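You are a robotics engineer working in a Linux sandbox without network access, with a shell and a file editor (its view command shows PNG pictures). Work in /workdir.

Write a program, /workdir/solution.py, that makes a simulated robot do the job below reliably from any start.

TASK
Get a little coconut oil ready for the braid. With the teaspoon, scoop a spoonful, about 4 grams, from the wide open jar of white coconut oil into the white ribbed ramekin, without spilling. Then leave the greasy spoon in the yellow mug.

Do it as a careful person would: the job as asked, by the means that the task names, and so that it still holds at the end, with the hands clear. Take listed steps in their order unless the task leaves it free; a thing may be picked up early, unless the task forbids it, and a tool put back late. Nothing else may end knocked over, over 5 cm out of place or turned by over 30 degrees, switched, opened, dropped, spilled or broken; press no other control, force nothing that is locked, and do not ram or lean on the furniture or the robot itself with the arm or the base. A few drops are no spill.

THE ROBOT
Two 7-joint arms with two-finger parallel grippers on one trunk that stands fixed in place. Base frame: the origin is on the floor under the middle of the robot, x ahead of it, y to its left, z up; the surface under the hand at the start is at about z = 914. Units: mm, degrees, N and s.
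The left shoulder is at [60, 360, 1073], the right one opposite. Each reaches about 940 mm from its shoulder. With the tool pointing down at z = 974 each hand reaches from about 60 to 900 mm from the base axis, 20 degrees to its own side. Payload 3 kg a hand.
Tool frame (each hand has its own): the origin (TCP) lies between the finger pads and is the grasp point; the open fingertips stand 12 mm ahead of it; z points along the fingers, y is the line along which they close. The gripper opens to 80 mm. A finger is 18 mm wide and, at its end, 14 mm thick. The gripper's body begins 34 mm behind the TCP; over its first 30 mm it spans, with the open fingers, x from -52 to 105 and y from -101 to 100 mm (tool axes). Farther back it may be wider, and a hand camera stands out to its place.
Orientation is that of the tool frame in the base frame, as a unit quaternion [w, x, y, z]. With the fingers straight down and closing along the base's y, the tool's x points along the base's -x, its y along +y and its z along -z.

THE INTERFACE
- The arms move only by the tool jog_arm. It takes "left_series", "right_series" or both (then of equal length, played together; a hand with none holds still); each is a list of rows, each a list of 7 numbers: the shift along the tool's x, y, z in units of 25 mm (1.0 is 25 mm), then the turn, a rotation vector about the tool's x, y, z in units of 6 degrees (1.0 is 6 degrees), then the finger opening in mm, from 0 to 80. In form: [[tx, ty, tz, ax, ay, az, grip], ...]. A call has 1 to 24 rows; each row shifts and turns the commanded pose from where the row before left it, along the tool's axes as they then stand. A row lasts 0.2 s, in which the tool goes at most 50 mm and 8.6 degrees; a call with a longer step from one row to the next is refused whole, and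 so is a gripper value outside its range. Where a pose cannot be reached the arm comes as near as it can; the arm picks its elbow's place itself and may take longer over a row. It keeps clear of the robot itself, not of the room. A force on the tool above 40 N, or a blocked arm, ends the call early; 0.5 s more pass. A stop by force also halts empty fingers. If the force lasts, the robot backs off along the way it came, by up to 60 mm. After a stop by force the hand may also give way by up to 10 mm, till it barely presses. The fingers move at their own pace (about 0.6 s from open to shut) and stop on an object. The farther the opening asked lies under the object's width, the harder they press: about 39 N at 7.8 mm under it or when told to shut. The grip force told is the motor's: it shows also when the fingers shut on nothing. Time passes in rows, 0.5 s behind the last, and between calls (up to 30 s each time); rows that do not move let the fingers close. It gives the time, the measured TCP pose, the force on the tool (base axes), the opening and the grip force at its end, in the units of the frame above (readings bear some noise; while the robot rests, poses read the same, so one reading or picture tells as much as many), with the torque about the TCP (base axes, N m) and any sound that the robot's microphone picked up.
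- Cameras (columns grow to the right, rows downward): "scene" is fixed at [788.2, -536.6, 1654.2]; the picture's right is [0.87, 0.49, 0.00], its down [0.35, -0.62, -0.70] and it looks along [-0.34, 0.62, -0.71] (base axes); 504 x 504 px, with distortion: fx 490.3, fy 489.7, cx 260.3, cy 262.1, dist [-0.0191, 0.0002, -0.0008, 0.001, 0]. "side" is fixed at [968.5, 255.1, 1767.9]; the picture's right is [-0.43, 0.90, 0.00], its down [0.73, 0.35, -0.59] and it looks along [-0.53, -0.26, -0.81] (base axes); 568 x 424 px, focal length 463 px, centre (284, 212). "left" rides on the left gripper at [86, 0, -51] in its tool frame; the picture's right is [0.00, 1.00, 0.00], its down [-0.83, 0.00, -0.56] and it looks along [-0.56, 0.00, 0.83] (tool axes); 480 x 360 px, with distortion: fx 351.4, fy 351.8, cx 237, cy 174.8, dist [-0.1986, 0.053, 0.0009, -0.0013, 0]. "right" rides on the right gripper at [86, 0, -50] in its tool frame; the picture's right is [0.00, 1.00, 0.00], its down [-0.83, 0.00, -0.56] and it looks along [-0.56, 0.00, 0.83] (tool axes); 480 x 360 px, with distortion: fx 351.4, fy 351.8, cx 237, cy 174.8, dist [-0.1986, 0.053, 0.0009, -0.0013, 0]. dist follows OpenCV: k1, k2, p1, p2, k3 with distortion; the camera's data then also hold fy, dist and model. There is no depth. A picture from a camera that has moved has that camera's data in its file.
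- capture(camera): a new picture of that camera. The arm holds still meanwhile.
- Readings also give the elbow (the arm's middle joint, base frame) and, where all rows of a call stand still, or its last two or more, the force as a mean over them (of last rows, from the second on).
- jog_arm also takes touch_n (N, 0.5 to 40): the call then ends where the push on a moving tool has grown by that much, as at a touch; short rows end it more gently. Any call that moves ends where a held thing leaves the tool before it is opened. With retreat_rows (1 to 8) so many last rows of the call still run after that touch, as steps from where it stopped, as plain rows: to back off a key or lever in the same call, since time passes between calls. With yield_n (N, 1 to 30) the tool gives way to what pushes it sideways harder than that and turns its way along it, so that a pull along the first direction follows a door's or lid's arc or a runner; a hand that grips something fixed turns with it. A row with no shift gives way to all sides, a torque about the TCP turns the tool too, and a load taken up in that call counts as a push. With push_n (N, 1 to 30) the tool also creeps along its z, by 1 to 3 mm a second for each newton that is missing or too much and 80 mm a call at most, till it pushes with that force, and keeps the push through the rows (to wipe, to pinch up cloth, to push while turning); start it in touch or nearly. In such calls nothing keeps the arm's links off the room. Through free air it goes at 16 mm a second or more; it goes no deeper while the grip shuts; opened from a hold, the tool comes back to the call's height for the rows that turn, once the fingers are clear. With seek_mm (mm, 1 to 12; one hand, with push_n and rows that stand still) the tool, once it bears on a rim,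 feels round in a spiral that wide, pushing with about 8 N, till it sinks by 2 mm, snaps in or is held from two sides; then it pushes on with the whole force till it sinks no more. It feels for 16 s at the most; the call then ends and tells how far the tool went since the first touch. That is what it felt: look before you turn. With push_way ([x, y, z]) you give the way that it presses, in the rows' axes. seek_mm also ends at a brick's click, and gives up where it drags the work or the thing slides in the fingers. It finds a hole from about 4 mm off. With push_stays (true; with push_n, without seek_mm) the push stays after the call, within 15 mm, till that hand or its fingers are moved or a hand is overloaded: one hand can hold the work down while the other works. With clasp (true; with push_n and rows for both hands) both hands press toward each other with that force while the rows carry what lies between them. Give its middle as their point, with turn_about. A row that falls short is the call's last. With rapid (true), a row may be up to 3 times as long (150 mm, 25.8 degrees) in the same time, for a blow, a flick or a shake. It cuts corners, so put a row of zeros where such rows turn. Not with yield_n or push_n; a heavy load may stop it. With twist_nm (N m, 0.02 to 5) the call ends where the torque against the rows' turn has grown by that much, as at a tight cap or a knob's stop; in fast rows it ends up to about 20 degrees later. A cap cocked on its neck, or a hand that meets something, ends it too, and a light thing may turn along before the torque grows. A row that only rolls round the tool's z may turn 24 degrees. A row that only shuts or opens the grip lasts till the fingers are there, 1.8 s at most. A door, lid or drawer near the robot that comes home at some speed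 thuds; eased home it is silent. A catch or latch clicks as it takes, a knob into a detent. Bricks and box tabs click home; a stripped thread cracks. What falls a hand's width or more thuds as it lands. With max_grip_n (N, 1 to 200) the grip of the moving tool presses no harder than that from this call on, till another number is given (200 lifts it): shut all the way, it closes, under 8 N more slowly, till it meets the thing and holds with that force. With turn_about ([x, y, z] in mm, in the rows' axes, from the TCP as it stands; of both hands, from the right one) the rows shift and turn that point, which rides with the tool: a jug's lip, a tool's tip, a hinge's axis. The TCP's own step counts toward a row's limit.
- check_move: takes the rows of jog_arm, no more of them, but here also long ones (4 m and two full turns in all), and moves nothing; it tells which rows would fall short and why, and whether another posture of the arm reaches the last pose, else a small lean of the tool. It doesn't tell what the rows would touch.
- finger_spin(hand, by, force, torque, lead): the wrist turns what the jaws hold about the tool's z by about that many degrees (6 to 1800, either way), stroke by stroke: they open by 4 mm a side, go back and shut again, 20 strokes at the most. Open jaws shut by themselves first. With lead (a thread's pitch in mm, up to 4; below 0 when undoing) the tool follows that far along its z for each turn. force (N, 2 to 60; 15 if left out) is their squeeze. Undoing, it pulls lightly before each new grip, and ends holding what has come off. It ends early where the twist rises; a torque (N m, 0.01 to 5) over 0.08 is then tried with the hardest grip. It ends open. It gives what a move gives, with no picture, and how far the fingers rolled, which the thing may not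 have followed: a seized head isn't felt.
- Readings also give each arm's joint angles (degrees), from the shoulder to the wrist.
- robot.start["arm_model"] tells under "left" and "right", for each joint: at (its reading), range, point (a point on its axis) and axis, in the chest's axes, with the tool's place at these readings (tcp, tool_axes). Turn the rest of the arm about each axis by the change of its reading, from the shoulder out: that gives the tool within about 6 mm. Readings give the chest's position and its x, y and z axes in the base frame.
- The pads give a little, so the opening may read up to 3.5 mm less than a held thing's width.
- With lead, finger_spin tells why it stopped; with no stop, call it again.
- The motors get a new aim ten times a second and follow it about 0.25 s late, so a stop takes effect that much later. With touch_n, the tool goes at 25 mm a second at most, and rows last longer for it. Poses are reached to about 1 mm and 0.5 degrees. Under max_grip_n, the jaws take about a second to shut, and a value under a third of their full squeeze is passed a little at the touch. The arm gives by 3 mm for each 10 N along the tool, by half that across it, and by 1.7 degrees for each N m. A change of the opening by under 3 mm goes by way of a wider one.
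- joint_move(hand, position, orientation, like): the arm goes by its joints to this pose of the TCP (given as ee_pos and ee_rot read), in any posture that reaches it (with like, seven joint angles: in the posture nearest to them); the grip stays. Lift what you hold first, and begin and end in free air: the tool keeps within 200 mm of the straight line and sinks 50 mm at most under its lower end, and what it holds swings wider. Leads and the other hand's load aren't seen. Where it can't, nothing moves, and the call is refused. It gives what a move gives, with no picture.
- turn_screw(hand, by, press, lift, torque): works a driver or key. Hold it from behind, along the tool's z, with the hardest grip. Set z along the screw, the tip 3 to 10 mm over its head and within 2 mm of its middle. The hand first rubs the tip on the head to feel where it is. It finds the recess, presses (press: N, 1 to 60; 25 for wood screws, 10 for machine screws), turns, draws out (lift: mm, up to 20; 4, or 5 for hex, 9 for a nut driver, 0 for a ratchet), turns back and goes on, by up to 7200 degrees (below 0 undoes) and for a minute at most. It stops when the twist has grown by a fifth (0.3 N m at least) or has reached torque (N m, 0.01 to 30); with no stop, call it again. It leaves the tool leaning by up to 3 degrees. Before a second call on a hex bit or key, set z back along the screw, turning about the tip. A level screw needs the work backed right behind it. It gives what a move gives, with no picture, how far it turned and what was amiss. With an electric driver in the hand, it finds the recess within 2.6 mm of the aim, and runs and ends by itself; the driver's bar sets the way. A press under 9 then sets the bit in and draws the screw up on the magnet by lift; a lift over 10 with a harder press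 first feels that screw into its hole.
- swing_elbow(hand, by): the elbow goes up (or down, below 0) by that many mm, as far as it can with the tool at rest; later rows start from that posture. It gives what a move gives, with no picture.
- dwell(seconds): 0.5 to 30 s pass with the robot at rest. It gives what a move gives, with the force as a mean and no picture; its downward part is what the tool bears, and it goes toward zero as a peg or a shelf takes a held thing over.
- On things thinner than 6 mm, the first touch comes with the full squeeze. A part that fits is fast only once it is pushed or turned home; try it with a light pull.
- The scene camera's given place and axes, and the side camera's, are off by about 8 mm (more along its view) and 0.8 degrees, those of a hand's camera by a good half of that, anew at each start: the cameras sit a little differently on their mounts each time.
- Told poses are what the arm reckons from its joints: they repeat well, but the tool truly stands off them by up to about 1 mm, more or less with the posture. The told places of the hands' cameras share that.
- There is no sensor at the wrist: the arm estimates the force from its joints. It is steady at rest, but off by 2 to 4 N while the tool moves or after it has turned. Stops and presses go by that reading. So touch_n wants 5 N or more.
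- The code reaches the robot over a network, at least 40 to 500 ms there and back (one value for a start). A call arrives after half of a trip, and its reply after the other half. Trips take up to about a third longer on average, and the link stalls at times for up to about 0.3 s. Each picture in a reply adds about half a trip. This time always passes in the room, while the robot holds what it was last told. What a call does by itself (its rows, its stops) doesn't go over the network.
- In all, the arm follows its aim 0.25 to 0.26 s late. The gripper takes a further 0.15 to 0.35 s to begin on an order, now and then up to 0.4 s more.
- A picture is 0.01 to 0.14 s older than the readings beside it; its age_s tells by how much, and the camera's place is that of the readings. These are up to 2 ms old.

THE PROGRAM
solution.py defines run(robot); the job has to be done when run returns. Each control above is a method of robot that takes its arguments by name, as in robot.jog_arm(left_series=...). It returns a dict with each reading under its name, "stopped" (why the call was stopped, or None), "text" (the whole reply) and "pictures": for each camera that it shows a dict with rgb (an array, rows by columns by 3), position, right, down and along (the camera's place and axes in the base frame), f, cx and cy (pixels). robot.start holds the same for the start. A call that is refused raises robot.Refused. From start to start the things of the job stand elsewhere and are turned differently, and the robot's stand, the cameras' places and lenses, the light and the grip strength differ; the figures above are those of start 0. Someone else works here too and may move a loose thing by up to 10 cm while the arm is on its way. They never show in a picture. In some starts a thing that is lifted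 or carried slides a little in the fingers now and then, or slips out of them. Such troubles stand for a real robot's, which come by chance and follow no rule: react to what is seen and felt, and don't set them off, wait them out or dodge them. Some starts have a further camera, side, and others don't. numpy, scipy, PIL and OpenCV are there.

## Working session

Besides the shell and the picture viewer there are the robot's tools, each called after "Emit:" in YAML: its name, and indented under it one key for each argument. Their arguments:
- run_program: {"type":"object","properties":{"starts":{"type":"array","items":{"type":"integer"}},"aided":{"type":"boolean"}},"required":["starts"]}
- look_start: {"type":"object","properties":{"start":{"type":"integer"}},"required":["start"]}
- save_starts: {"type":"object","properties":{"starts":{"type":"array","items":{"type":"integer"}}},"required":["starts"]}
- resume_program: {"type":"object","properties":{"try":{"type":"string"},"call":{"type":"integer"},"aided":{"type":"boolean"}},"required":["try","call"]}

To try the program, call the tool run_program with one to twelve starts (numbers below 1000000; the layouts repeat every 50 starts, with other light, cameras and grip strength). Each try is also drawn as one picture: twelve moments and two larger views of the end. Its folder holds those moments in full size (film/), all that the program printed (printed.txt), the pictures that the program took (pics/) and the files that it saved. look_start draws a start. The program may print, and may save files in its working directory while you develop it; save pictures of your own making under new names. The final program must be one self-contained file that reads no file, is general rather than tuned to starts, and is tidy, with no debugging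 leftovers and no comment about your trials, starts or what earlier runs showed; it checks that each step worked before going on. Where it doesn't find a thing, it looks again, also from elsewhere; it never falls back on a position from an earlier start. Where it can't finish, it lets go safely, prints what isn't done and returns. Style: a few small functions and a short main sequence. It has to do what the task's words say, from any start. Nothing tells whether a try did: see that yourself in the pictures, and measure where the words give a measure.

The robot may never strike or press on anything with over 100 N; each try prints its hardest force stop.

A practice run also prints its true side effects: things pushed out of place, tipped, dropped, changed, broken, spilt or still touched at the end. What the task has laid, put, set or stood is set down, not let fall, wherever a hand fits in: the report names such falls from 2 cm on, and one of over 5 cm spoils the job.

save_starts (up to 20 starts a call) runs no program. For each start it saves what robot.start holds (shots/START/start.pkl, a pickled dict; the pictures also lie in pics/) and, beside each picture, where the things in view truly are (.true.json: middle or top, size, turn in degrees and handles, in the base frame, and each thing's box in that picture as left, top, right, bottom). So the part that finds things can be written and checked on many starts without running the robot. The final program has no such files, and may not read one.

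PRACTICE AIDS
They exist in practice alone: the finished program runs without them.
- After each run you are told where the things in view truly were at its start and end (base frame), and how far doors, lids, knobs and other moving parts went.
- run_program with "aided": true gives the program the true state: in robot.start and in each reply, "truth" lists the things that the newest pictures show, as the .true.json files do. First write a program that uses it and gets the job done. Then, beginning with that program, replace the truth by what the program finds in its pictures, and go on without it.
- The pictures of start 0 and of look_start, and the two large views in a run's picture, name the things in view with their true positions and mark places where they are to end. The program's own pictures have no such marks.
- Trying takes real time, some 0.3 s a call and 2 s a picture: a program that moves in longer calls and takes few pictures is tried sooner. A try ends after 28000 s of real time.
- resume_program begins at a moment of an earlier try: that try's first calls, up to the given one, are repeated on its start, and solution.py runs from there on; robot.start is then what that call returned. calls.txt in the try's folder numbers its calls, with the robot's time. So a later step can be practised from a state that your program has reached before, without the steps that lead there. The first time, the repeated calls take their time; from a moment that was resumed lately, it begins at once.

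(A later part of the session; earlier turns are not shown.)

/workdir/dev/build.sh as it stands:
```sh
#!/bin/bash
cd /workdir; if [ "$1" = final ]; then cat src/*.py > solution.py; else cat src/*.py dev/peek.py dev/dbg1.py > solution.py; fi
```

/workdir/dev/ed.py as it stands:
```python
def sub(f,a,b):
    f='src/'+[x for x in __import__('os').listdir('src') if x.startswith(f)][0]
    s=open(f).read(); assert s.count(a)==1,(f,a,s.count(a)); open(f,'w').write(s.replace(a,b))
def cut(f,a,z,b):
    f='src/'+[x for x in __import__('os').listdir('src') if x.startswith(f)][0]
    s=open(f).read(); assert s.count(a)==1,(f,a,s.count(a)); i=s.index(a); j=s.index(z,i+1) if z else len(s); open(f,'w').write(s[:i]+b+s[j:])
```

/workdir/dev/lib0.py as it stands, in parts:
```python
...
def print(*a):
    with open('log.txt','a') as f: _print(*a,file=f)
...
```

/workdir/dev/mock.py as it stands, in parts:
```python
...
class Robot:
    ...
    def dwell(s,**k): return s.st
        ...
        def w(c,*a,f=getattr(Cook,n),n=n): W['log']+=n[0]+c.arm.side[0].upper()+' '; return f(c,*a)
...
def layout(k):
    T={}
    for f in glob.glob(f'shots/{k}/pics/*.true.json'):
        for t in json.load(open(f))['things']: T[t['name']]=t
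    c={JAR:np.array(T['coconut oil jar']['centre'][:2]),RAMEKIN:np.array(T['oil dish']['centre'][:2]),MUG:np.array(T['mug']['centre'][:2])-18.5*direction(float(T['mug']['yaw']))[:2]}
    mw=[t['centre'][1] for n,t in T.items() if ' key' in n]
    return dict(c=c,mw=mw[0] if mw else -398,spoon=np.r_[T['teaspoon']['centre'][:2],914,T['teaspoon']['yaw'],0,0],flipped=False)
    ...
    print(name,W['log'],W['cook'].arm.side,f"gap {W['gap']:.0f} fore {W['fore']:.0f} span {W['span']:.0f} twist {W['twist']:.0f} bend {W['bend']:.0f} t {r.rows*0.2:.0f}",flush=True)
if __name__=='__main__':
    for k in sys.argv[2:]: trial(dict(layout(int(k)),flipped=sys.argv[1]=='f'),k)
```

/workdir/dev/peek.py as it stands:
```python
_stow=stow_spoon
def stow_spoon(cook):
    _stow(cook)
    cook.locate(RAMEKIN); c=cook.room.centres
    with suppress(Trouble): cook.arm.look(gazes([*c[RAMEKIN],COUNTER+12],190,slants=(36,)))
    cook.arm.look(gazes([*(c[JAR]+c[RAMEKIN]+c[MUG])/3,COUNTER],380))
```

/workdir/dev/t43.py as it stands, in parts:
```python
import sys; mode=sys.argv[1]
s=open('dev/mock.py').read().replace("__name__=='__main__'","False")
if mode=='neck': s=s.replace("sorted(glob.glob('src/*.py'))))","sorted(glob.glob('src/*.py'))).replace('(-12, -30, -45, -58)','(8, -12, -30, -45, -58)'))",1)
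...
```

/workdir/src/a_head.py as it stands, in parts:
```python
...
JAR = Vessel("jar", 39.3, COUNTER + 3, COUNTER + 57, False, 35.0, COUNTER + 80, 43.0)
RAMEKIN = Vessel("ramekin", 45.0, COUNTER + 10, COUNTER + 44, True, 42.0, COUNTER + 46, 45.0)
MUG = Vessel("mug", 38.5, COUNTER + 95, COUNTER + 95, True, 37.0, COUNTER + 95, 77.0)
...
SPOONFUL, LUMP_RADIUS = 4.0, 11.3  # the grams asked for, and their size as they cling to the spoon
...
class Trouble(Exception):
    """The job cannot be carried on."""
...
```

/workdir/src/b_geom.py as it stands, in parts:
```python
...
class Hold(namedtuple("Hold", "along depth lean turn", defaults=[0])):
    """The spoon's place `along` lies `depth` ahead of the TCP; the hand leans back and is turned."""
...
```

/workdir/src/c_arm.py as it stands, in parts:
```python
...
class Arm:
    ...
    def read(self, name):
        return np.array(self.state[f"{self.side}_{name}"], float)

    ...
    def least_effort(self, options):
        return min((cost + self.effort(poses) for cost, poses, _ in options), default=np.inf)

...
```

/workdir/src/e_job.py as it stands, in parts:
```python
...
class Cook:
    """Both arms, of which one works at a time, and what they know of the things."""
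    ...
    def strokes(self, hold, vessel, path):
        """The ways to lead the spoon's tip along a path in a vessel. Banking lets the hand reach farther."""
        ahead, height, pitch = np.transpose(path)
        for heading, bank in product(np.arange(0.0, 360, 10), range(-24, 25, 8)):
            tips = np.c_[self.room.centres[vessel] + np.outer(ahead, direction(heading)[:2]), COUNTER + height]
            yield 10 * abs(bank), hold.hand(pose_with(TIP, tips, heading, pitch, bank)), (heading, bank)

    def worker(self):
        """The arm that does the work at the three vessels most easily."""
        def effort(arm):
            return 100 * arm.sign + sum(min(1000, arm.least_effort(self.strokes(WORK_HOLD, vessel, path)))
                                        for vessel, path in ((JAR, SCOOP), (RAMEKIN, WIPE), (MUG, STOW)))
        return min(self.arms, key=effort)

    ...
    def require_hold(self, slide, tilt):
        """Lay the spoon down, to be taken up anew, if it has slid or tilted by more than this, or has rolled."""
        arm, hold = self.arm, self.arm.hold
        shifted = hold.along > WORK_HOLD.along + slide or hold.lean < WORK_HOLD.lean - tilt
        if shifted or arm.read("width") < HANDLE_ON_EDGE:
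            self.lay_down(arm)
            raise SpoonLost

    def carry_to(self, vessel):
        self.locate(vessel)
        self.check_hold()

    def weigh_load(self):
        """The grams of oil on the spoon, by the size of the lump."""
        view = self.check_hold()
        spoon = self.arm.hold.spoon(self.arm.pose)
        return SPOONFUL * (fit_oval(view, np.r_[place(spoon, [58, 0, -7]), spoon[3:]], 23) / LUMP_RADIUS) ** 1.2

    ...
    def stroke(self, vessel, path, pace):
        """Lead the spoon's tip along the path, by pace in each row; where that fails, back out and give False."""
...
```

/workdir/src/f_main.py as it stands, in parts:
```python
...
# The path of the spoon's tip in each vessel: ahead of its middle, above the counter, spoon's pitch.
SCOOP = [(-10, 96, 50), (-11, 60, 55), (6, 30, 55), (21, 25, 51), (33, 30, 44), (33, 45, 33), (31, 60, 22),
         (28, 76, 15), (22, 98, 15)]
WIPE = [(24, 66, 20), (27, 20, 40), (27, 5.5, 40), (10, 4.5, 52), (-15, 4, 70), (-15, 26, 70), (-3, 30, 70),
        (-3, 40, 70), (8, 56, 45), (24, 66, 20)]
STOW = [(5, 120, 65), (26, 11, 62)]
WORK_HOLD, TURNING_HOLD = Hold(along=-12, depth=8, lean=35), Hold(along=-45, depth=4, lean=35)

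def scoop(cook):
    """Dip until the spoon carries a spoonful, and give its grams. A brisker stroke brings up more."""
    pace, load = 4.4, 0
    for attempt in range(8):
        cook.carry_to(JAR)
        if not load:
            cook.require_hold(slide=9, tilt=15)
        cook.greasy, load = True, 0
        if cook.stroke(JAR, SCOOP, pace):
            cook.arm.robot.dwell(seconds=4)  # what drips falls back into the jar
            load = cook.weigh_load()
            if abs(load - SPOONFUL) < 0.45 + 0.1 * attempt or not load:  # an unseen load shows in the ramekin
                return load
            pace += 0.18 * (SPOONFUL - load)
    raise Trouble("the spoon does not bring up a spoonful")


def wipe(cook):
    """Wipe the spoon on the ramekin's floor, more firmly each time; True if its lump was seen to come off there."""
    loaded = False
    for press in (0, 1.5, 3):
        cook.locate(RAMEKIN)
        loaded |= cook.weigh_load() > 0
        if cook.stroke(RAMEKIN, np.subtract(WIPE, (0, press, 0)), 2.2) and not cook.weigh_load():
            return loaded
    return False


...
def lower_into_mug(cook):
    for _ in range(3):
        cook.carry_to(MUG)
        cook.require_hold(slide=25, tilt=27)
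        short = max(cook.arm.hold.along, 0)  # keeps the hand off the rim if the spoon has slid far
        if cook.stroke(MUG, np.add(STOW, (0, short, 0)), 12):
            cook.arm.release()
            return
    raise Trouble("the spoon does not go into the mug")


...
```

Emit:
resume_program:
  try: "038_start158"
  call: 65

```text
start 158: the program ran to its end; ended at 400 s after 117 calls; force stops 0; side effects: spilled 5 ml or g; spoon is still touched; something was spilt; picture: runs/047_start158/film.png
truly, at the start (base frame, mm): teaspoon middle [565.0, 269.0, 921.0], turned -121.0 degrees; coconut oil jar middle [502.0, -60.0, 954.0], turned -118.0 degrees; oil dish middle [702.0, -106.0, 937.0], turned 112.0 degrees; mug middle [705.0, -251.0, 961.0], turned 0.0 degrees; pizza key middle [553.0, -448.0, 1092.0], slid to -0.0 (shut 0.0, open 2.0); potato key middle [574.0, -448.0, 1092.0], slid to -0.0 (shut 0.0, open 2.0); veg key middle [553.0, -448.0, 1078.0], slid to -0.0 (shut 0.0, open 2.0); popcorn key middle [595.0, -448.0, 1092.0], slid to -0.0 (shut 0.0, open 2.0); plate key middle [574.0, -448.0, 1078.0], slid to -0.0 (shut 0.0, open 2.0); melt key middle [552.0, -448.0, 1064.0], slid to -0.0 (shut 0.0, open 2.0); drink key middle [595.0, -448.0, 1078.0], slid to -0.0 (shut 0.0, open 2.0); soften key middle [574.0, -448.0, 1064.0], slid to -0.0 (shut 0.0, open 2.0); one minute key middle [552.0, -448.0, 1050.0], slid to -0.0 (shut 0.0, open 2.0); reheat key middle [595.0, -448.0, 1064.0], slid to -0.0 (shut 0.0, open 2.0); thirty second key middle [574.0, -448.0, 1050.0], slid to -0.0 (shut 0.0, open 2.0); ten second key middle [595.0, -448.0, 1050.0], slid to -0.0 (shut 0.0, open 2.0)
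truly, at the end (base frame, mm): teaspoon middle [520.0, -70.0, 1057.0], turned 150.0 degrees; coconut oil jar middle [502.0, -60.0, 954.0], turned -118.0 degrees; oil dish middle [702.0, -106.0, 937.0], turned 112.0 degrees; mug middle [705.0, -251.0, 961.0], turned 0.0 degrees; pizza key middle [553.0, -448.0, 1092.0], slid to -0.0 (shut 0.0, open 2.0); top kitchen chest drawer middle [694.0, 104.0, 784.0], slid to 0.0 (shut 0.0, open 455.0); potato key middle [574.0, -448.0, 1092.0], slid to -0.0 (shut 0.0, open 2.0)
truly, parts that move: pizza key slides from 0 (shut) to 2 (open) mm: -0 at the start, -0 to -0 on the way, -0 at the end; potato key slides from 0 (shut) to 2 (open) mm: -0 at the start, -0 to -0 on the way, -0 at the end; veg key slides from 0 (shut) to 2 (open) mm: -0 at the start, -0 to -0 on the way, -0 at the end; popcorn key slides from 0 (shut) to 2 (open) mm: -0 at the start, -0 to -0 on the way, -0 at the end; plate key slides from 0 (shut) to 2 (open) mm: -0 at the start, -0 to -0 on the way, -0 at the end; melt key slides from 0 (shut) to 2 (open) mm: -0 at the start, -0 to -0 on the way, -0 at the end; drink key slides from 0 (shut) to 2 (open) mm: -0 at the start, -0 to -0 on the way, -0 at the end; soften key slides from 0 (shut) to 2 (open) mm: -0 at the start, -0 to -0 on the way, -0 at the end
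0 4.4 3.0 [-13.8   7.9  35.4]
-2 4.4 2.9 [-13.8   7.9  35.4]
0 5.2 3.3 [-13.9   7.9  35.8]
-2 5.2 4.5 [-14.1   7.9  35.6]
2 5.2 3.2 [-14.1   7.9  36.1]
0 6 4.6 [-13.6   7.9  36.6]
0 4.4 3.3 [-13.7   7.9  36. ]
-2 4.4 3.8 [-13.7   7.9  36.1]
0 5.2 4.3 [-13.9   7.9  35.9]
-2 5.2 4.8 [-13.8   7.9  37.4]
2 5.2 4.5 [-13.7   7.9  37.6]
0 6 4.9 [-13.9   7.9  37.8]
0 4.4 3.2 [-13.3   7.9  36.6]
-2 4.4 3.3 [-13.7   7.9  37.1]
0 5.2 4.4 [-13.7   7.9  36.5]
-2 5.2 4.5 [-13.7   7.9  37.6]
2 5.2 4.1 [-13.7   7.9  37.2]
0 6 4.5 [-13.7   7.9  37.6]
```

```bash
cd /workdir && cat > dev/t58.py <<'E'
exec(open('dev/mock.py').read().replace("__name__=='__main__'","False"))
for k in (0,7,23):
    L=layout(k); W=dict(L); c=Cook(Robot()); c.room.centres=dict(L['c']); c.room.microwave=L['mw']+6; w=c.worker()
    for a in (-14,-10,-6,-2,2,6,10):
        print(k,a,*[f"{l}:{w.least_effort(c.strokes(Hold(a,8,l),MUG,np.add(STOW,(0,0.6*(a+12),0)))):.0f}" for l in(8,12,15,20,30,40,46)],flush=True)
E
python dev/t58.py 2>/dev/null
```

```text
0 -14 8:109 12:91 15:84 20:78 30:82 40:52 46:43
0 -10 8:inf 12:92 15:76 20:62 30:66 40:42 46:33
0 -6 8:inf 12:96 15:81 20:58 30:51 40:33 46:24
0 -2 8:inf 12:101 15:85 20:62 30:35 40:22 46:19
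0 2 8:inf 12:106 15:91 20:67 30:28 40:12 46:14
0 6 8:inf 12:inf 15:96 20:73 30:33 40:4 46:10
0 10 8:inf 12:inf 15:102 20:79 30:39 40:9 46:5
7 -14 8:inf 12:258 15:220 20:200 30:217 40:213 46:267
7 -10 8:inf 12:256 15:209 20:182 30:199 40:197 46:250
7 -6 8:inf 12:258 15:211 20:192 30:182 40:181 46:234
7 -2 8:inf 12:260 15:213 20:195 30:174 40:166 46:217
7 2 8:inf 12:263 15:217 20:197 30:164 40:152 46:203
7 6 8:inf 12:inf 15:222 20:201 30:167 40:140 46:191
7 10 8:inf 12:inf 15:227 20:205 30:171 40:145 46:178
23 -14 8:254 12:221 15:215 20:207 30:217 40:269 46:346
23 -10 8:inf 12:219 15:205 20:189 30:199 40:254 46:332
23 -6 8:inf 12:221 15:208 20:186 30:181 40:238 46:299
23 -2 8:inf 12:224 15:210 20:189 30:163 40:222 46:284
23 2 8:inf 12:243 15:214 20:193 30:154 40:208 46:271
23 6 8:inf 12:inf 15:218 20:197 30:159 40:195 46:249
23 10 8:inf 12:inf 15:222 20:201 30:163 40:181 46:236
```

```bash
cd /workdir && python - <<'E'
exec(open('dev/ed.py').read())
cut('f','SCOOP = [','WIPE = [','''SCOOP = [(-3, 96, 52), (-3, 58, 56), (9, 29, 56), (22, 24, 55), (33, 29, 48), (33, 45, 35), (31, 60, 24),
         (28, 76, 15), (22, 98, 15)]
''')
cut('f','def scoop(cook):','def wipe(cook):','''def scoop(cook):
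    """Dip until the spoon carries a spoonful, and give its grams. A brisker stroke brings up more."""
    pace, load, unseen = 5.1, 0, 0
    for attempt in range(8):
        cook.carry_to(JAR)
        if not load:
            cook.require_hold(slide=9, tilt=15)
        cook.greasy, load = True, 0
        if cook.stroke(JAR, SCOOP, pace):
            cook.arm.robot.dwell(seconds=4)  # what drips falls back into the jar
            load = cook.weigh_load()
            unseen += not load  # a load that stays unseen will show in the ramekin
            if abs(load - SPOONFUL) < 0.5 + 0.1 * attempt or unseen > 1:
                return load
            if load:
                pace = np.clip(pace + 0.5 * (SPOONFUL - load), 3.5, 6.5)
    raise Trouble("the spoon does not bring up a spoonful")


''')
sub('f','''        cook.require_hold(slide=25, tilt=27)
        short = max(cook.arm.hold.along, 0)  # keeps the hand off the rim if the spoon has slid far
''','''        cook.require_hold(slide=20, tilt=20)
        short = 0.6 * (cook.arm.hold.along - WORK_HOLD.along)  # keeps the hand off the rim if the spoon has slid
''')
E
cat > dev/t58.py <<'E'
exec(open('dev/mock.py').read().replace("__name__=='__main__'","False"))
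for k in map(int,sys.argv[1:]):
    L=layout(k); W=dict(L); c=Cook(Robot()); c.room.centres=dict(L['c']); c.room.microwave=L['mw']+6; w=c.worker()
    for v,P in((JAR,SCOOP),(RAMEKIN,np.subtract(WIPE,(0,1.5,0)))):
        print(k,v.name[0],*[f"{a}/{l}:{w.least_effort(c.strokes(Hold(a,8,l),v,P)):.0f}" for a,l in((-13,35),(-13,25),(-12,20),(-4,28),(-4,40),(4,30),(4,44),(9,35))],end='  ')
    print(flush=True)
E
(python dev/t58.py $(seq 0 14) > tmp/a.txt 2>/dev/null & python dev/t58.py $(seq 15 29) > tmp/b.txt 2>/dev/null; wait); cat tmp/a.txt tmp/b.txt
```

```text
0 j -13/35:0 -13/25:0 -12/20:0 -4/28:0 -4/40:0 4/30:0 4/44:0 9/35:0  0 r -13/35:17 -13/25:80 -12/20:128 -4/28:43 -4/40:19 4/30:33 4/44:19 9/35:28  
1 j -13/35:0 -13/25:0 -12/20:0 -4/28:0 -4/40:0 4/30:0 4/44:0 9/35:0  1 r -13/35:0 -13/25:26 -12/20:63 -4/28:4 -4/40:0 4/30:0 4/44:11 9/35:0  
2 j -13/35:0 -13/25:0 -12/20:0 -4/28:0 -4/40:0 4/30:0 4/44:0 9/35:0  2 r -13/35:89 -13/25:152 -12/20:158 -4/28:160 -4/40:105 4/30:152 4/44:99 9/35:167  
3 j -13/35:0 -13/25:13 -12/20:32 -4/28:10 -4/40:0 4/30:19 4/44:0 9/35:0  3 r -13/35:0 -13/25:26 -12/20:70 -4/28:4 -4/40:0 4/30:0 4/44:0 9/35:0  
4 j -13/35:0 -13/25:0 -12/20:0 -4/28:0 -4/40:0 4/30:0 4/44:0 9/35:0  4 r -13/35:0 -13/25:26 -12/20:67 -4/28:4 -4/40:0 4/30:1 4/44:10 9/35:8  
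5 j -13/35:0 -13/25:0 -12/20:0 -4/28:6 -4/40:0 4/30:10 4/44:0 9/35:8  5 r -13/35:195 -13/25:198 -12/20:206 -4/28:217 -4/40:230 4/30:246 4/44:253 9/35:261  
6 j -13/35:0 -13/25:0 -12/20:0 -4/28:0 -4/40:0 4/30:11 4/44:0 9/35:25  6 r -13/35:0 -13/25:26 -12/20:63 -4/28:4 -4/40:0 4/30:0 4/44:0 9/35:0  
7 j -13/35:8 -13/25:30 -12/20:45 -4/28:35 -4/40:3 4/30:41 4/44:1 9/35:35  7 r -13/35:25 -13/25:55 -12/20:101 -4/28:29 -4/40:26 4/30:23 4/44:24 9/35:15  
8 j -13/35:0 -13/25:0 -12/20:0 -4/28:0 -4/40:0 4/30:0 4/44:0 9/35:0  8 r -13/35:25 -13/25:78 -12/20:86 -4/28:82 -4/40:40 4/30:96 4/44:66 9/35:92  
9 j -13/35:0 -13/25:0 -12/20:0 -4/28:0 -4/40:0 4/30:3 4/44:0 9/35:1  9 r -13/35:0 -13/25:26 -12/20:63 -4/28:4 -4/40:0 4/30:0 4/44:0 9/35:0  
10 j -13/35:0 -13/25:0 -12/20:0 -4/28:0 -4/40:0 4/30:11 4/44:0 9/35:21  10 r -13/35:24 -13/25:76 -12/20:121 -4/28:55 -4/40:15 4/30:55 4/44:8 9/35:50  
11 j -13/35:56 -13/25:68 -12/20:74 -4/28:67 -4/40:48 4/30:66 4/44:37 9/35:65  11 r -13/35:305 -13/25:343 -12/20:385 -4/28:317 -4/40:293 4/30:315 4/44:280 9/35:309  
12 j -13/35:136 -13/25:136 -12/20:134 -4/28:136 -4/40:100 4/30:134 4/44:90 9/35:134  12 r -13/35:0 -13/25:34 -12/20:71 -4/28:9 -4/40:0 4/30:4 4/44:0 9/35:3  
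13 j -13/35:54 -13/25:88 -12/20:94 -4/28:84 -4/40:50 4/30:82 4/44:55 9/35:73  13 r -13/35:0 -13/25:49 -12/20:101 -4/28:30 -4/40:0 4/30:32 4/44:0 9/35:12  
14 j -13/35:0 -13/25:3 -12/20:0 -4/28:3 -4/40:0 4/30:4 4/44:0 9/35:3  14 r -13/35:48 -13/25:83 -12/20:171 -4/28:167 -4/40:62 4/30:167 4/44:91 9/35:161  
15 j -13/35:0 -13/25:0 -12/20:0 -4/28:0 -4/40:0 4/30:0 4/44:0 9/35:0  15 r -13/35:40 -13/25:36 -12/20:100 -4/28:25 -4/40:75 4/30:30 4/44:102 9/35:40  
16 j -13/35:7 -13/25:47 -12/20:52 -4/28:46 -4/40:6 4/30:45 4/44:7 9/35:40  16 r -13/35:0 -13/25:26 -12/20:63 -4/28:4 -4/40:0 4/30:0 4/44:0 9/35:0  
17 j -13/35:0 -13/25:0 -12/20:0 -4/28:0 -4/40:0 4/30:0 4/44:0 9/35:0  17 r -13/35:105 -13/25:149 -12/20:194 -4/28:123 -4/40:101 4/30:116 4/44:97 9/35:105  
18 j -13/35:0 -13/25:0 -12/20:0 -4/28:0 -4/40:0 4/30:0 4/44:0 9/35:0  18 r -13/35:110 -13/25:157 -12/20:178 -4/28:139 -4/40:95 4/30:134 4/44:82 9/35:121  
19 j -13/35:0 -13/25:0 -12/20:0 -4/28:0 -4/40:0 4/30:0 4/44:0 9/35:0  19 r -13/35:0 -13/25:26 -12/20:63 -4/28:4 -4/40:0 4/30:0 4/44:0 9/35:0  
20 j -13/35:0 -13/25:0 -12/20:0 -4/28:0 -4/40:0 4/30:0 4/44:0 9/35:0  20 r -13/35:16 -13/25:46 -12/20:92 -4/28:20 -4/40:18 4/30:14 4/44:16 9/35:7  
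21 j -13/35:0 -13/25:0 -12/20:0 -4/28:0 -4/40:0 4/30:0 4/44:0 9/35:0  21 r -13/35:0 -13/25:26 -12/20:63 -4/28:4 -4/40:0 4/30:0 4/44:0 9/35:0  
22 j -13/35:0 -13/25:0 -12/20:0 -4/28:0 -4/40:0 4/30:0 4/44:0 9/35:0  22 r -13/35:130 -13/25:146 -12/20:195 -4/28:124 -4/40:125 4/30:125 4/44:120 9/35:125  
23 j -13/35:0 -13/25:0 -12/20:0 -4/28:0 -4/40:0 4/30:0 4/44:0 9/35:0  23 r -13/35:52 -13/25:111 -12/20:141 -4/28:84 -4/40:40 4/30:77 4/44:31 9/35:60  
24 j -13/35:6 -13/25:2 -12/20:0 -4/28:9 -4/40:0 4/30:18 4/44:2 9/35:14  24 r -13/35:0 -13/25:26 -12/20:63 -4/28:4 -4/40:0 4/30:0 4/44:0 9/35:0  
25 j -13/35:0 -13/25:0 -12/20:0 -4/28:0 -4/40:0 4/30:0 4/44:0 9/35:0  25 r -13/35:27 -13/25:73 -12/20:87 -4/28:85 -4/40:55 4/30:130 4/44:70 9/35:128  
26 j -13/35:0 -13/25:0 -12/20:0 -4/28:0 -4/40:0 4/30:0 4/44:0 9/35:0  26 r -13/35:61 -13/25:100 -12/20:122 -4/28:90 -4/40:83 4/30:99 4/44:87 9/35:134  
27 j -13/35:35 -13/25:70 -12/20:79 -4/28:69 -4/40:36 4/30:68 4/44:34 9/35:64  27 r -13/35:67 -13/25:103 -12/20:137 -4/28:80 -4/40:58 4/30:75 4/44:50 9/35:75  
28 j -13/35:0 -13/25:0 -12/20:0 -4/28:0 -4/40:0 4/30:0 4/44:0 9/35:0  28 r -13/35:0 -13/25:26 -12/20:63 -4/28:4 -4/40:0 4/30:0 4/44:0 9/35:0  
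29 j -13/35:0 -13/25:0 -12/20:0 -4/28:0 -4/40:0 4/30:0 4/44:0 9/35:0  29 r -13/35:36 -13/25:55 -12/20:93 -4/28:32 -4/40:36 4/30:27 4/44:36 9/35:28  
```

```bash
cd /workdir && dev/build.sh
```

```text
(no output)
```

Emit:
run_program:
  starts: [20,21,24,26,29]
  aided: true

```text
start 20: the program ran to its end; ended at 266 s after 140 calls; force stops 0; side effects: none; picture: runs/048_start20/film.png
truly, at the start (base frame, mm): teaspoon middle [613.0, 227.0, 921.0], turned -98.0 degrees; coconut oil jar middle [453.0, -52.0, 954.0], turned -31.0 degrees; oil dish middle [681.0, 37.0, 937.0], turned -103.0 degrees; mug middle [702.0, -264.0, 961.0], turned -109.0 degrees; potato key middle [524.0, -348.0, 1092.0], slid to -0.0 (shut 0.0, open 2.0); popcorn key middle [545.0, -348.0, 1092.0], slid to -0.0 (shut 0.0, open 2.0); pizza key middle [503.0, -348.0, 1092.0], slid to -0.0 (shut 0.0, open 2.0); plate key middle [524.0, -348.0, 1078.0], slid to -0.0 (shut 0.0, open 2.0); drink key middle [545.0, -348.0, 1078.0], slid to -0.0 (shut 0.0, open 2.0); veg key middle [503.0, -348.0, 1078.0], slid to -0.0 (shut 0.0, open 2.0); soften key middle [524.0, -348.0, 1064.0], slid to -0.0 (shut 0.0, open 2.0); reheat key middle [545.0, -348.0, 1064.0], slid to -0.0 (shut 0.0, open 2.0); melt key middle [502.0, -348.0, 1064.0], slid to -0.0 (shut 0.0, open 2.0); thirty second key middle [524.0, -348.0, 1050.0], slid to -0.0 (shut 0.0, open 2.0); ten second key middle [545.0, -348.0, 1050.0], slid to -0.0 (shut 0.0, open 2.0); one minute key middle [502.0, -348.0, 1050.0], slid to -0.0 (shut 0.0, open 2.0)
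truly, at the end (base frame, mm): teaspoon middle [530.0, -124.0, 921.0], turned -154.0 degrees; coconut oil jar middle [453.0, -52.0, 954.0], turned -31.0 degrees; oil dish middle [681.0, 37.0, 937.0], turned -103.0 degrees; mug middle [702.0, -264.0, 961.0], turned -109.0 degrees; pizza key middle [503.0, -348.0, 1092.0], slid to -0.0 (shut 0.0, open 2.0); veg key middle [503.0, -348.0, 1078.0], slid to -0.0 (shut 0.0, open 2.0); potato key middle [524.0, -348.0, 1092.0], slid to -0.0 (shut 0.0, open 2.0); melt key middle [502.0, -348.0, 1064.0], slid to -0.0 (shut 0.0, open 2.0); plate key middle [524.0, -348.0, 1078.0], slid to -0.0 (shut 0.0, open 2.0); popcorn key middle [545.0, -348.0, 1092.0], slid to -0.0 (shut 0.0, open 2.0); one minute key middle [502.0, -348.0, 1050.0], slid to -0.0 (shut 0.0, open 2.0); soften key middle [524.0, -348.0, 1064.0], slid to -0.0 (shut 0.0, open 2.0); drink key middle [545.0, -348.0, 1078.0], slid to -0.0 (shut 0.0, open 2.0); thirty second key middle [524.0, -348.0, 1050.0], slid to -0.0 (shut 0.0, open 2.0); reheat key middle [545.0, -348.0, 1064.0], slid to -0.0 (shut 0.0, open 2.0); ten second key middle [545.0, -348.0, 1050.0], slid to -0.0 (shut 0.0, open 2.0)
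truly, parts that move: potato key slides from 0 (shut) to 2 (open) mm: -0 at the start, -0 to -0 on the way, -0 at the end; popcorn key slides from 0 (shut) to 2 (open) mm: -0 at the start, -0 to -0 on the way, -0 at the end; pizza key slides from 0 (shut) to 2 (open) mm: -0 at the start, -0 to -0 on the way, -0 at the end; plate key slides from 0 (shut) to 2 (open) mm: -0 at the start, -0 to -0 on the way, -0 at the end; drink key slides from 0 (shut) to 2 (open) mm: -0 at the start, -0 to -0 on the way, -0 at the end; veg key slides from 0 (shut) to 2 (open) mm: -0 at the start, -0 to -0 on the way, -0 at the end; soften key slides from 0 (shut) to 2 (open) mm: -0 at the start, -0 to -0 on the way, -0 at the end; reheat key slides from 0 (shut) to 2 (open) mm: -0 at the start, -0 to -0 on the way, -0 at the end
The spoon carries about 4.1 g of oil.
Done: a spoonful of oil in the ramekin.
Not done: the spoon in the mug (the right arm cannot reach its work).

start 21: the program ran to its end; ended at 174 s after 81 calls; force stops 0; side effects: none; picture: runs/048_start21/film.png
truly, at the start (base frame, mm): teaspoon middle [522.0, 104.0, 921.0], turned -174.0 degrees; coconut oil jar middle [573.0, -223.0, 954.0], turned 110.0 degrees; oil dish middle [668.0, -86.0, 937.0], turned -118.0 degrees; mug middle [799.0, -349.0, 961.0], turned 38.0 degrees; pizza key middle [553.0, -448.0, 1092.0], slid to -0.0 (shut 0.0, open 2.0); potato key middle [574.0, -448.0, 1092.0], slid to -0.0 (shut 0.0, open 2.0); veg key middle [553.0, -448.0, 1078.0], slid to -0.0 (shut 0.0, open 2.0); popcorn key middle [595.0, -448.0, 1092.0], slid to -0.0 (shut 0.0, open 2.0); plate key middle [574.0, -448.0, 1078.0], slid to -0.0 (shut 0.0, open 2.0); melt key middle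 [553.0, -448.0, 1064.0], slid to -0.0 (shut 0.0, open 2.0); drink key middle [595.0, -448.0, 1078.0], slid to -0.0 (shut 0.0, open 2.0); soften key middle [574.0, -448.0, 1064.0], slid to -0.0 (shut 0.0, open 2.0); one minute key middle [553.0, -448.0, 1050.0], slid to -0.0 (shut 0.0, open 2.0); reheat key middle [595.0, -448.0, 1064.0], slid to -0.0 (shut 0.0, open 2.0); thirty second key middle [574.0, -448.0, 1050.0], slid to -0.0 (shut 0.0, open 2.0); ten second key middle [595.0, -448.0, 1050.0], slid to -0.0 (shut 0.0, open 2.0)
truly, at the end (base frame, mm): teaspoon middle [793.0, -375.0, 982.0], turned 119.0 degrees; coconut oil jar middle [573.0, -223.0, 954.0], turned 110.0 degrees; oil dish middle [668.0, -86.0, 937.0], turned -118.0 degrees; mug middle [799.0, -349.0, 961.0], turned 38.0 degrees; pizza key middle [553.0, -448.0, 1092.0], slid to -0.0 (shut 0.0, open 2.0); veg key middle [553.0, -448.0, 1078.0], slid to -0.0 (shut 0.0, open 2.0); potato key middle [574.0, -448.0, 1092.0], slid to -0.0 (shut 0.0, open 2.0); melt key middle [553.0, -448.0, 1064.0], slid to -0.0 (shut 0.0, open 2.0); popcorn key middle [595.0, -448.0, 1092.0], slid to -0.0 (shut 0.0, open 2.0); drink key middle [595.0, -448.0, 1078.0], slid to -0.0 (shut 0.0, open 2.0); stop key middle [594.0, -448.0, 985.0], slid to -0.0 (shut 0.0, open 2.0); door release button middle [574.0, -446.0, 956.0], slid to -0.0 (shut 0.0, open 5.0)
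truly, parts that move: pizza key slides from 0 (shut) to 2 (open) mm: -0 at the start, -0 to -0 on the way, -0 at the end; potato key slides from 0 (shut) to 2 (open) mm: -0 at the start, -0 to -0 on the way, -0 at the end; veg key slides from 0 (shut) to 2 (open) mm: -0 at the start, -0 to -0 on the way, -0 at the end; popcorn key slides from 0 (shut) to 2 (open) mm: -0 at the start, -0 to -0 on the way, -0 at the end; plate key slides from 0 (shut) to 2 (open) mm: -0 at the start, -0 to -0 on the way, -0 at the end; melt key slides from 0 (shut) to 2 (open) mm: -0 at the start, -0 to -0 on the way, -0 at the end; drink key slides from 0 (shut) to 2 (open) mm: -0 at the start, -0 to -0 on the way, -0 at the end; soften key slides from 0 (shut) to 2 (open) mm: -0 at the start, -0 to -0 on the way, -0 at the end
The spoon carries about 4.5 g of oil.
Done: a spoonful of oil in the ramekin.
Done: the spoon in the mug.

start 24: the program ran to its end; ended at 203 s after 131 calls; force stops 0; side effects: none; picture: runs/048_start24/film.png
truly, at the start (base frame, mm): teaspoon middle [501.0, -3.0, 921.0], turned 123.0 degrees; coconut oil jar middle [537.0, -162.0, 954.0], turned 179.0 degrees; oil dish middle [669.0, -49.0, 937.0], turned -10.0 degrees; mug middle [587.0, -290.0, 961.0], turned 2.0 degrees; pizza key middle [503.0, -448.0, 1092.0], slid to -0.0 (shut 0.0, open 2.0); potato key middle [524.0, -448.0, 1092.0], slid to -0.0 (shut 0.0, open 2.0); popcorn key middle [545.0, -448.0, 1092.0], slid to -0.0 (shut 0.0, open 2.0); veg key middle [503.0, -448.0, 1078.0], slid to -0.0 (shut 0.0, open 2.0); plate key middle [524.0, -448.0, 1078.0], slid to -0.0 (shut 0.0, open 2.0); drink key middle [545.0, -448.0, 1078.0], slid to -0.0 (shut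 0.0, open 2.0); melt key middle [503.0, -448.0, 1064.0], slid to -0.0 (shut 0.0, open 2.0); soften key middle [524.0, -448.0, 1064.0], slid to -0.0 (shut 0.0, open 2.0); reheat key middle [545.0, -448.0, 1064.0], slid to -0.0 (shut 0.0, open 2.0); one minute key middle [503.0, -448.0, 1050.0], slid to -0.0 (shut 0.0, open 2.0); thirty second key middle [524.0, -448.0, 1050.0], slid to -0.0 (shut 0.0, open 2.0); ten second key middle [545.0, -448.0, 1050.0], slid to -0.0 (shut 0.0, open 2.0)
truly, at the end (base frame, mm): teaspoon middle [578.0, -300.0, 980.0], turned 141.0 degrees; coconut oil jar middle [537.0, -162.0, 954.0], turned 179.0 degrees; oil dish middle [669.0, -49.0, 937.0], turned -10.0 degrees; mug middle [587.0, -290.0, 961.0], turned 2.0 degrees; pizza key middle [503.0, -448.0, 1092.0], slid to -0.0 (shut 0.0, open 2.0); veg key middle [503.0, -448.0, 1078.0], slid to -0.0 (shut 0.0, open 2.0); potato key middle [524.0, -448.0, 1092.0], slid to -0.0 (shut 0.0, open 2.0); melt key middle [503.0, -448.0, 1064.0], slid to -0.0 (shut 0.0, open 2.0); plate key middle [524.0, -448.0, 1078.0], slid to -0.0 (shut 0.0, open 2.0); popcorn key middle [545.0, -448.0, 1092.0], slid to -0.0 (shut 0.0, open 2.0); one minute key middle [503.0, -448.0, 1050.0], slid to -0.0 (shut 0.0, open 2.0); soften key middle [524.0, -448.0, 1064.0], slid to -0.0 (shut 0.0, open 2.0); drink key middle [545.0, -448.0, 1078.0], slid to -0.0 (shut 0.0, open 2.0); thirty second key middle [524.0, -448.0, 1050.0], slid to -0.0 (shut 0.0, open 2.0); reheat key middle [545.0, -448.0, 1064.0], slid to -0.0 (shut 0.0, open 2.0); three key middle [502.0, -448.0, 1030.0], slid to -0.0 (shut 0.0, open 2.0)
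truly, parts that move: pizza key slides from 0 (shut) to 2 (open) mm: -0 at the start, -0 to -0 on the way, -0 at the end; potato key slides from 0 (shut) to 2 (open) mm: -0 at the start, -0 to -0 on the way, -0 at the end; popcorn key slides from 0 (shut) to 2 (open) mm: -0 at the start, -0 to -0 on the way, -0 at the end; veg key slides from 0 (shut) to 2 (open) mm: -0 at the start, -0 to -0 on the way, -0 at the end; plate key slides from 0 (shut) to 2 (open) mm: -0 at the start, -0 to -0 on the way, -0 at the end; drink key slides from 0 (shut) to 2 (open) mm: -0 at the start, -0 to -0 on the way, -0 at the end; melt key slides from 0 (shut) to 2 (open) mm: -0 at the start, -0 to -0 on the way, -0 at the end; soften key slides from 0 (shut) to 2 (open) mm: -0 at the start, -0 to -0 on the way, -0 at the end
The spoon carries about 4.2 g of oil.
Done: a spoonful of oil in the ramekin.
Done: the spoon in the mug.

start 26: the program ran to its end; ended at 196 s after 114 calls; force stops 0; side effects: none; picture: runs/048_start26/film.png
truly, at the start (base frame, mm): teaspoon middle [477.0, 224.0, 921.0], turned -90.0 degrees; coconut oil jar middle [517.0, -10.0, 954.0], turned 174.0 degrees; oil dish middle [677.0, -172.0, 937.0], turned 94.0 degrees; mug middle [725.0, -304.0, 961.0], turned 19.0 degrees; pizza key middle [553.0, -398.0, 1092.0], slid to -0.0 (shut 0.0, open 2.0); potato key middle [574.0, -398.0, 1092.0], slid to -0.0 (shut 0.0, open 2.0); veg key middle [553.0, -398.0, 1078.0], slid to -0.0 (shut 0.0, open 2.0); popcorn key middle [595.0, -398.0, 1092.0], slid to -0.0 (shut 0.0, open 2.0); plate key middle [574.0, -398.0, 1078.0], slid to -0.0 (shut 0.0, open 2.0); melt key middle [553.0, -398.0, 1064.0], slid to -0.0 (shut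 0.0, open 2.0); drink key middle [595.0, -398.0, 1078.0], slid to -0.0 (shut 0.0, open 2.0); soften key middle [574.0, -398.0, 1064.0], slid to -0.0 (shut 0.0, open 2.0); one minute key middle [553.0, -398.0, 1050.0], slid to -0.0 (shut 0.0, open 2.0); reheat key middle [595.0, -398.0, 1064.0], slid to -0.0 (shut 0.0, open 2.0); thirty second key middle [574.0, -398.0, 1050.0], slid to -0.0 (shut 0.0, open 2.0); ten second key middle [595.0, -398.0, 1050.0], slid to -0.0 (shut 0.0, open 2.0)
truly, at the end (base frame, mm): teaspoon middle [716.0, -323.0, 982.0], turned 117.0 degrees; coconut oil jar middle [517.0, -10.0, 954.0], turned 174.0 degrees; oil dish middle [677.0, -172.0, 937.0], turned 94.0 degrees; mug middle [725.0, -304.0, 961.0], turned 19.0 degrees; pizza key middle [553.0, -398.0, 1092.0], slid to -0.0 (shut 0.0, open 2.0); veg key middle [553.0, -398.0, 1078.0], slid to -0.0 (shut 0.0, open 2.0); potato key middle [574.0, -398.0, 1092.0], slid to -0.0 (shut 0.0, open 2.0); melt key middle [553.0, -398.0, 1064.0], slid to -0.0 (shut 0.0, open 2.0); plate key middle [574.0, -398.0, 1078.0], slid to -0.0 (shut 0.0, open 2.0); popcorn key middle [595.0, -398.0, 1092.0], slid to -0.0 (shut 0.0, open 2.0); soften key middle [574.0, -398.0, 1064.0], slid to -0.0 (shut 0.0, open 2.0); drink key middle [595.0, -398.0, 1078.0], slid to -0.0 (shut 0.0, open 2.0); thirty second key middle [574.0, -398.0, 1050.0], slid to -0.0 (shut 0.0, open 2.0); reheat key middle [595.0, -398.0, 1064.0], slid to -0.0 (shut 0.0, open 2.0); ten second key middle [595.0, -398.0, 1050.0], slid to -0.0 (shut 0.0, open 2.0); start key middle [552.0, -398.0, 985.0], slid to -0.0 (shut 0.0, open 2.0)
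truly, parts that move: pizza key slides from 0 (shut) to 2 (open) mm: -0 at the start, -0 to -0 on the way, -0 at the end; potato key slides from 0 (shut) to 2 (open) mm: -0 at the start, -0 to -0 on the way, -0 at the end; veg key slides from 0 (shut) to 2 (open) mm: -0 at the start, -0 to -0 on the way, -0 at the end; popcorn key slides from 0 (shut) to 2 (open) mm: -0 at the start, -0 to -0 on the way, -0 at the end; plate key slides from 0 (shut) to 2 (open) mm: -0 at the start, -0 to -0 on the way, -0 at the end; melt key slides from 0 (shut) to 2 (open) mm: -0 at the start, -0 to -0 on the way, -0 at the end; drink key slides from 0 (shut) to 2 (open) mm: -0 at the start, -0 to -0 on the way, -0 at the end; soften key slides from 0 (shut) to 2 (open) mm: -0 at the start, -0 to -0 on the way, -0 at the end
The spoon carries about 4.2 g of oil.
Done: a spoonful of oil in the ramekin.
Done: the spoon in the mug.

start 29: the program ran to its end; ended at 267 s after 138 calls; force stops 0; side effects: none; picture: runs/048_start29/film.png
truly, at the start (base frame, mm): teaspoon middle [715.0, 327.0, 921.0], turned -150.0 degrees; coconut oil jar middle [572.0, -96.0, 954.0], turned -1.0 degrees; oil dish middle [710.0, 18.0, 937.0], turned 108.0 degrees; mug middle [758.0, -298.0, 961.0], turned 146.0 degrees; pizza key middle [553.0, -398.0, 1092.0], slid to -0.0 (shut 0.0, open 2.0); potato key middle [574.0, -398.0, 1092.0], slid to -0.0 (shut 0.0, open 2.0); veg key middle [553.0, -398.0, 1078.0], slid to -0.0 (shut 0.0, open 2.0); popcorn key middle [595.0, -398.0, 1092.0], slid to -0.0 (shut 0.0, open 2.0); plate key middle [574.0, -398.0, 1078.0], slid to -0.0 (shut 0.0, open 2.0); melt key middle [552.0, -398.0, 1064.0], slid to -0.0 (shut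 0.0, open 2.0); drink key middle [595.0, -398.0, 1078.0], slid to -0.0 (shut 0.0, open 2.0); soften key middle [574.0, -398.0, 1064.0], slid to -0.0 (shut 0.0, open 2.0); one minute key middle [552.0, -398.0, 1050.0], slid to -0.0 (shut 0.0, open 2.0); reheat key middle [595.0, -398.0, 1064.0], slid to -0.0 (shut 0.0, open 2.0); thirty second key middle [574.0, -398.0, 1050.0], slid to -0.0 (shut 0.0, open 2.0); ten second key middle [595.0, -398.0, 1050.0], slid to -0.0 (shut 0.0, open 2.0)
truly, at the end (base frame, mm): teaspoon middle [781.0, -322.0, 982.0], turned 121.0 degrees; coconut oil jar middle [572.0, -96.0, 954.0], turned -1.0 degrees; oil dish middle [710.0, 18.0, 937.0], turned 108.0 degrees; mug middle [758.0, -298.0, 961.0], turned 146.0 degrees; pizza key middle [553.0, -398.0, 1092.0], slid to -0.0 (shut 0.0, open 2.0); veg key middle [553.0, -398.0, 1078.0], slid to -0.0 (shut 0.0, open 2.0); potato key middle [574.0, -398.0, 1092.0], slid to -0.0 (shut 0.0, open 2.0); melt key middle [552.0, -398.0, 1064.0], slid to -0.0 (shut 0.0, open 2.0); plate key middle [574.0, -398.0, 1078.0], slid to -0.0 (shut 0.0, open 2.0); one minute key middle [552.0, -398.0, 1050.0], slid to -0.0 (shut 0.0, open 2.0); popcorn key middle [595.0, -398.0, 1092.0], slid to -0.0 (shut 0.0, open 2.0); soften key middle [574.0, -398.0, 1064.0], slid to -0.0 (shut 0.0, open 2.0); drink key middle [595.0, -398.0, 1078.0], slid to -0.0 (shut 0.0, open 2.0); thirty second key middle [574.0, -398.0, 1050.0], slid to -0.0 (shut 0.0, open 2.0); reheat key middle [595.0, -398.0, 1064.0], slid to -0.0 (shut 0.0, open 2.0); ten second key middle [595.0, -398.0, 1050.0], slid to -0.0 (shut 0.0, open 2.0)
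truly, parts that move: pizza key slides from 0 (shut) to 2 (open) mm: -0 at the start, -0 to -0 on the way, -0 at the end; potato key slides from 0 (shut) to 2 (open) mm: -0 at the start, -0 to -0 on the way, -0 at the end; veg key slides from 0 (shut) to 2 (open) mm: -0 at the start, -0 to -0 on the way, -0 at the end; popcorn key slides from 0 (shut) to 2 (open) mm: -0 at the start, -0 to -0 on the way, -0 at the end; plate key slides from 0 (shut) to 2 (open) mm: -0 at the start, -0 to -0 on the way, -0 at the end; melt key slides from 0 (shut) to 2 (open) mm: -0 at the start, -0 to -0 on the way, -0 at the end; drink key slides from 0 (shut) to 2 (open) mm: -0 at the start, -0 to -0 on the way, -0 at the end; soften key slides from 0 (shut) to 2 (open) mm: -0 at the start, -0 to -0 on the way, -0 at the end
The spoon carries about 4.2 g of oil.
Done: a spoonful of oil in the ramekin.
Done: the spoon in the mug.
```

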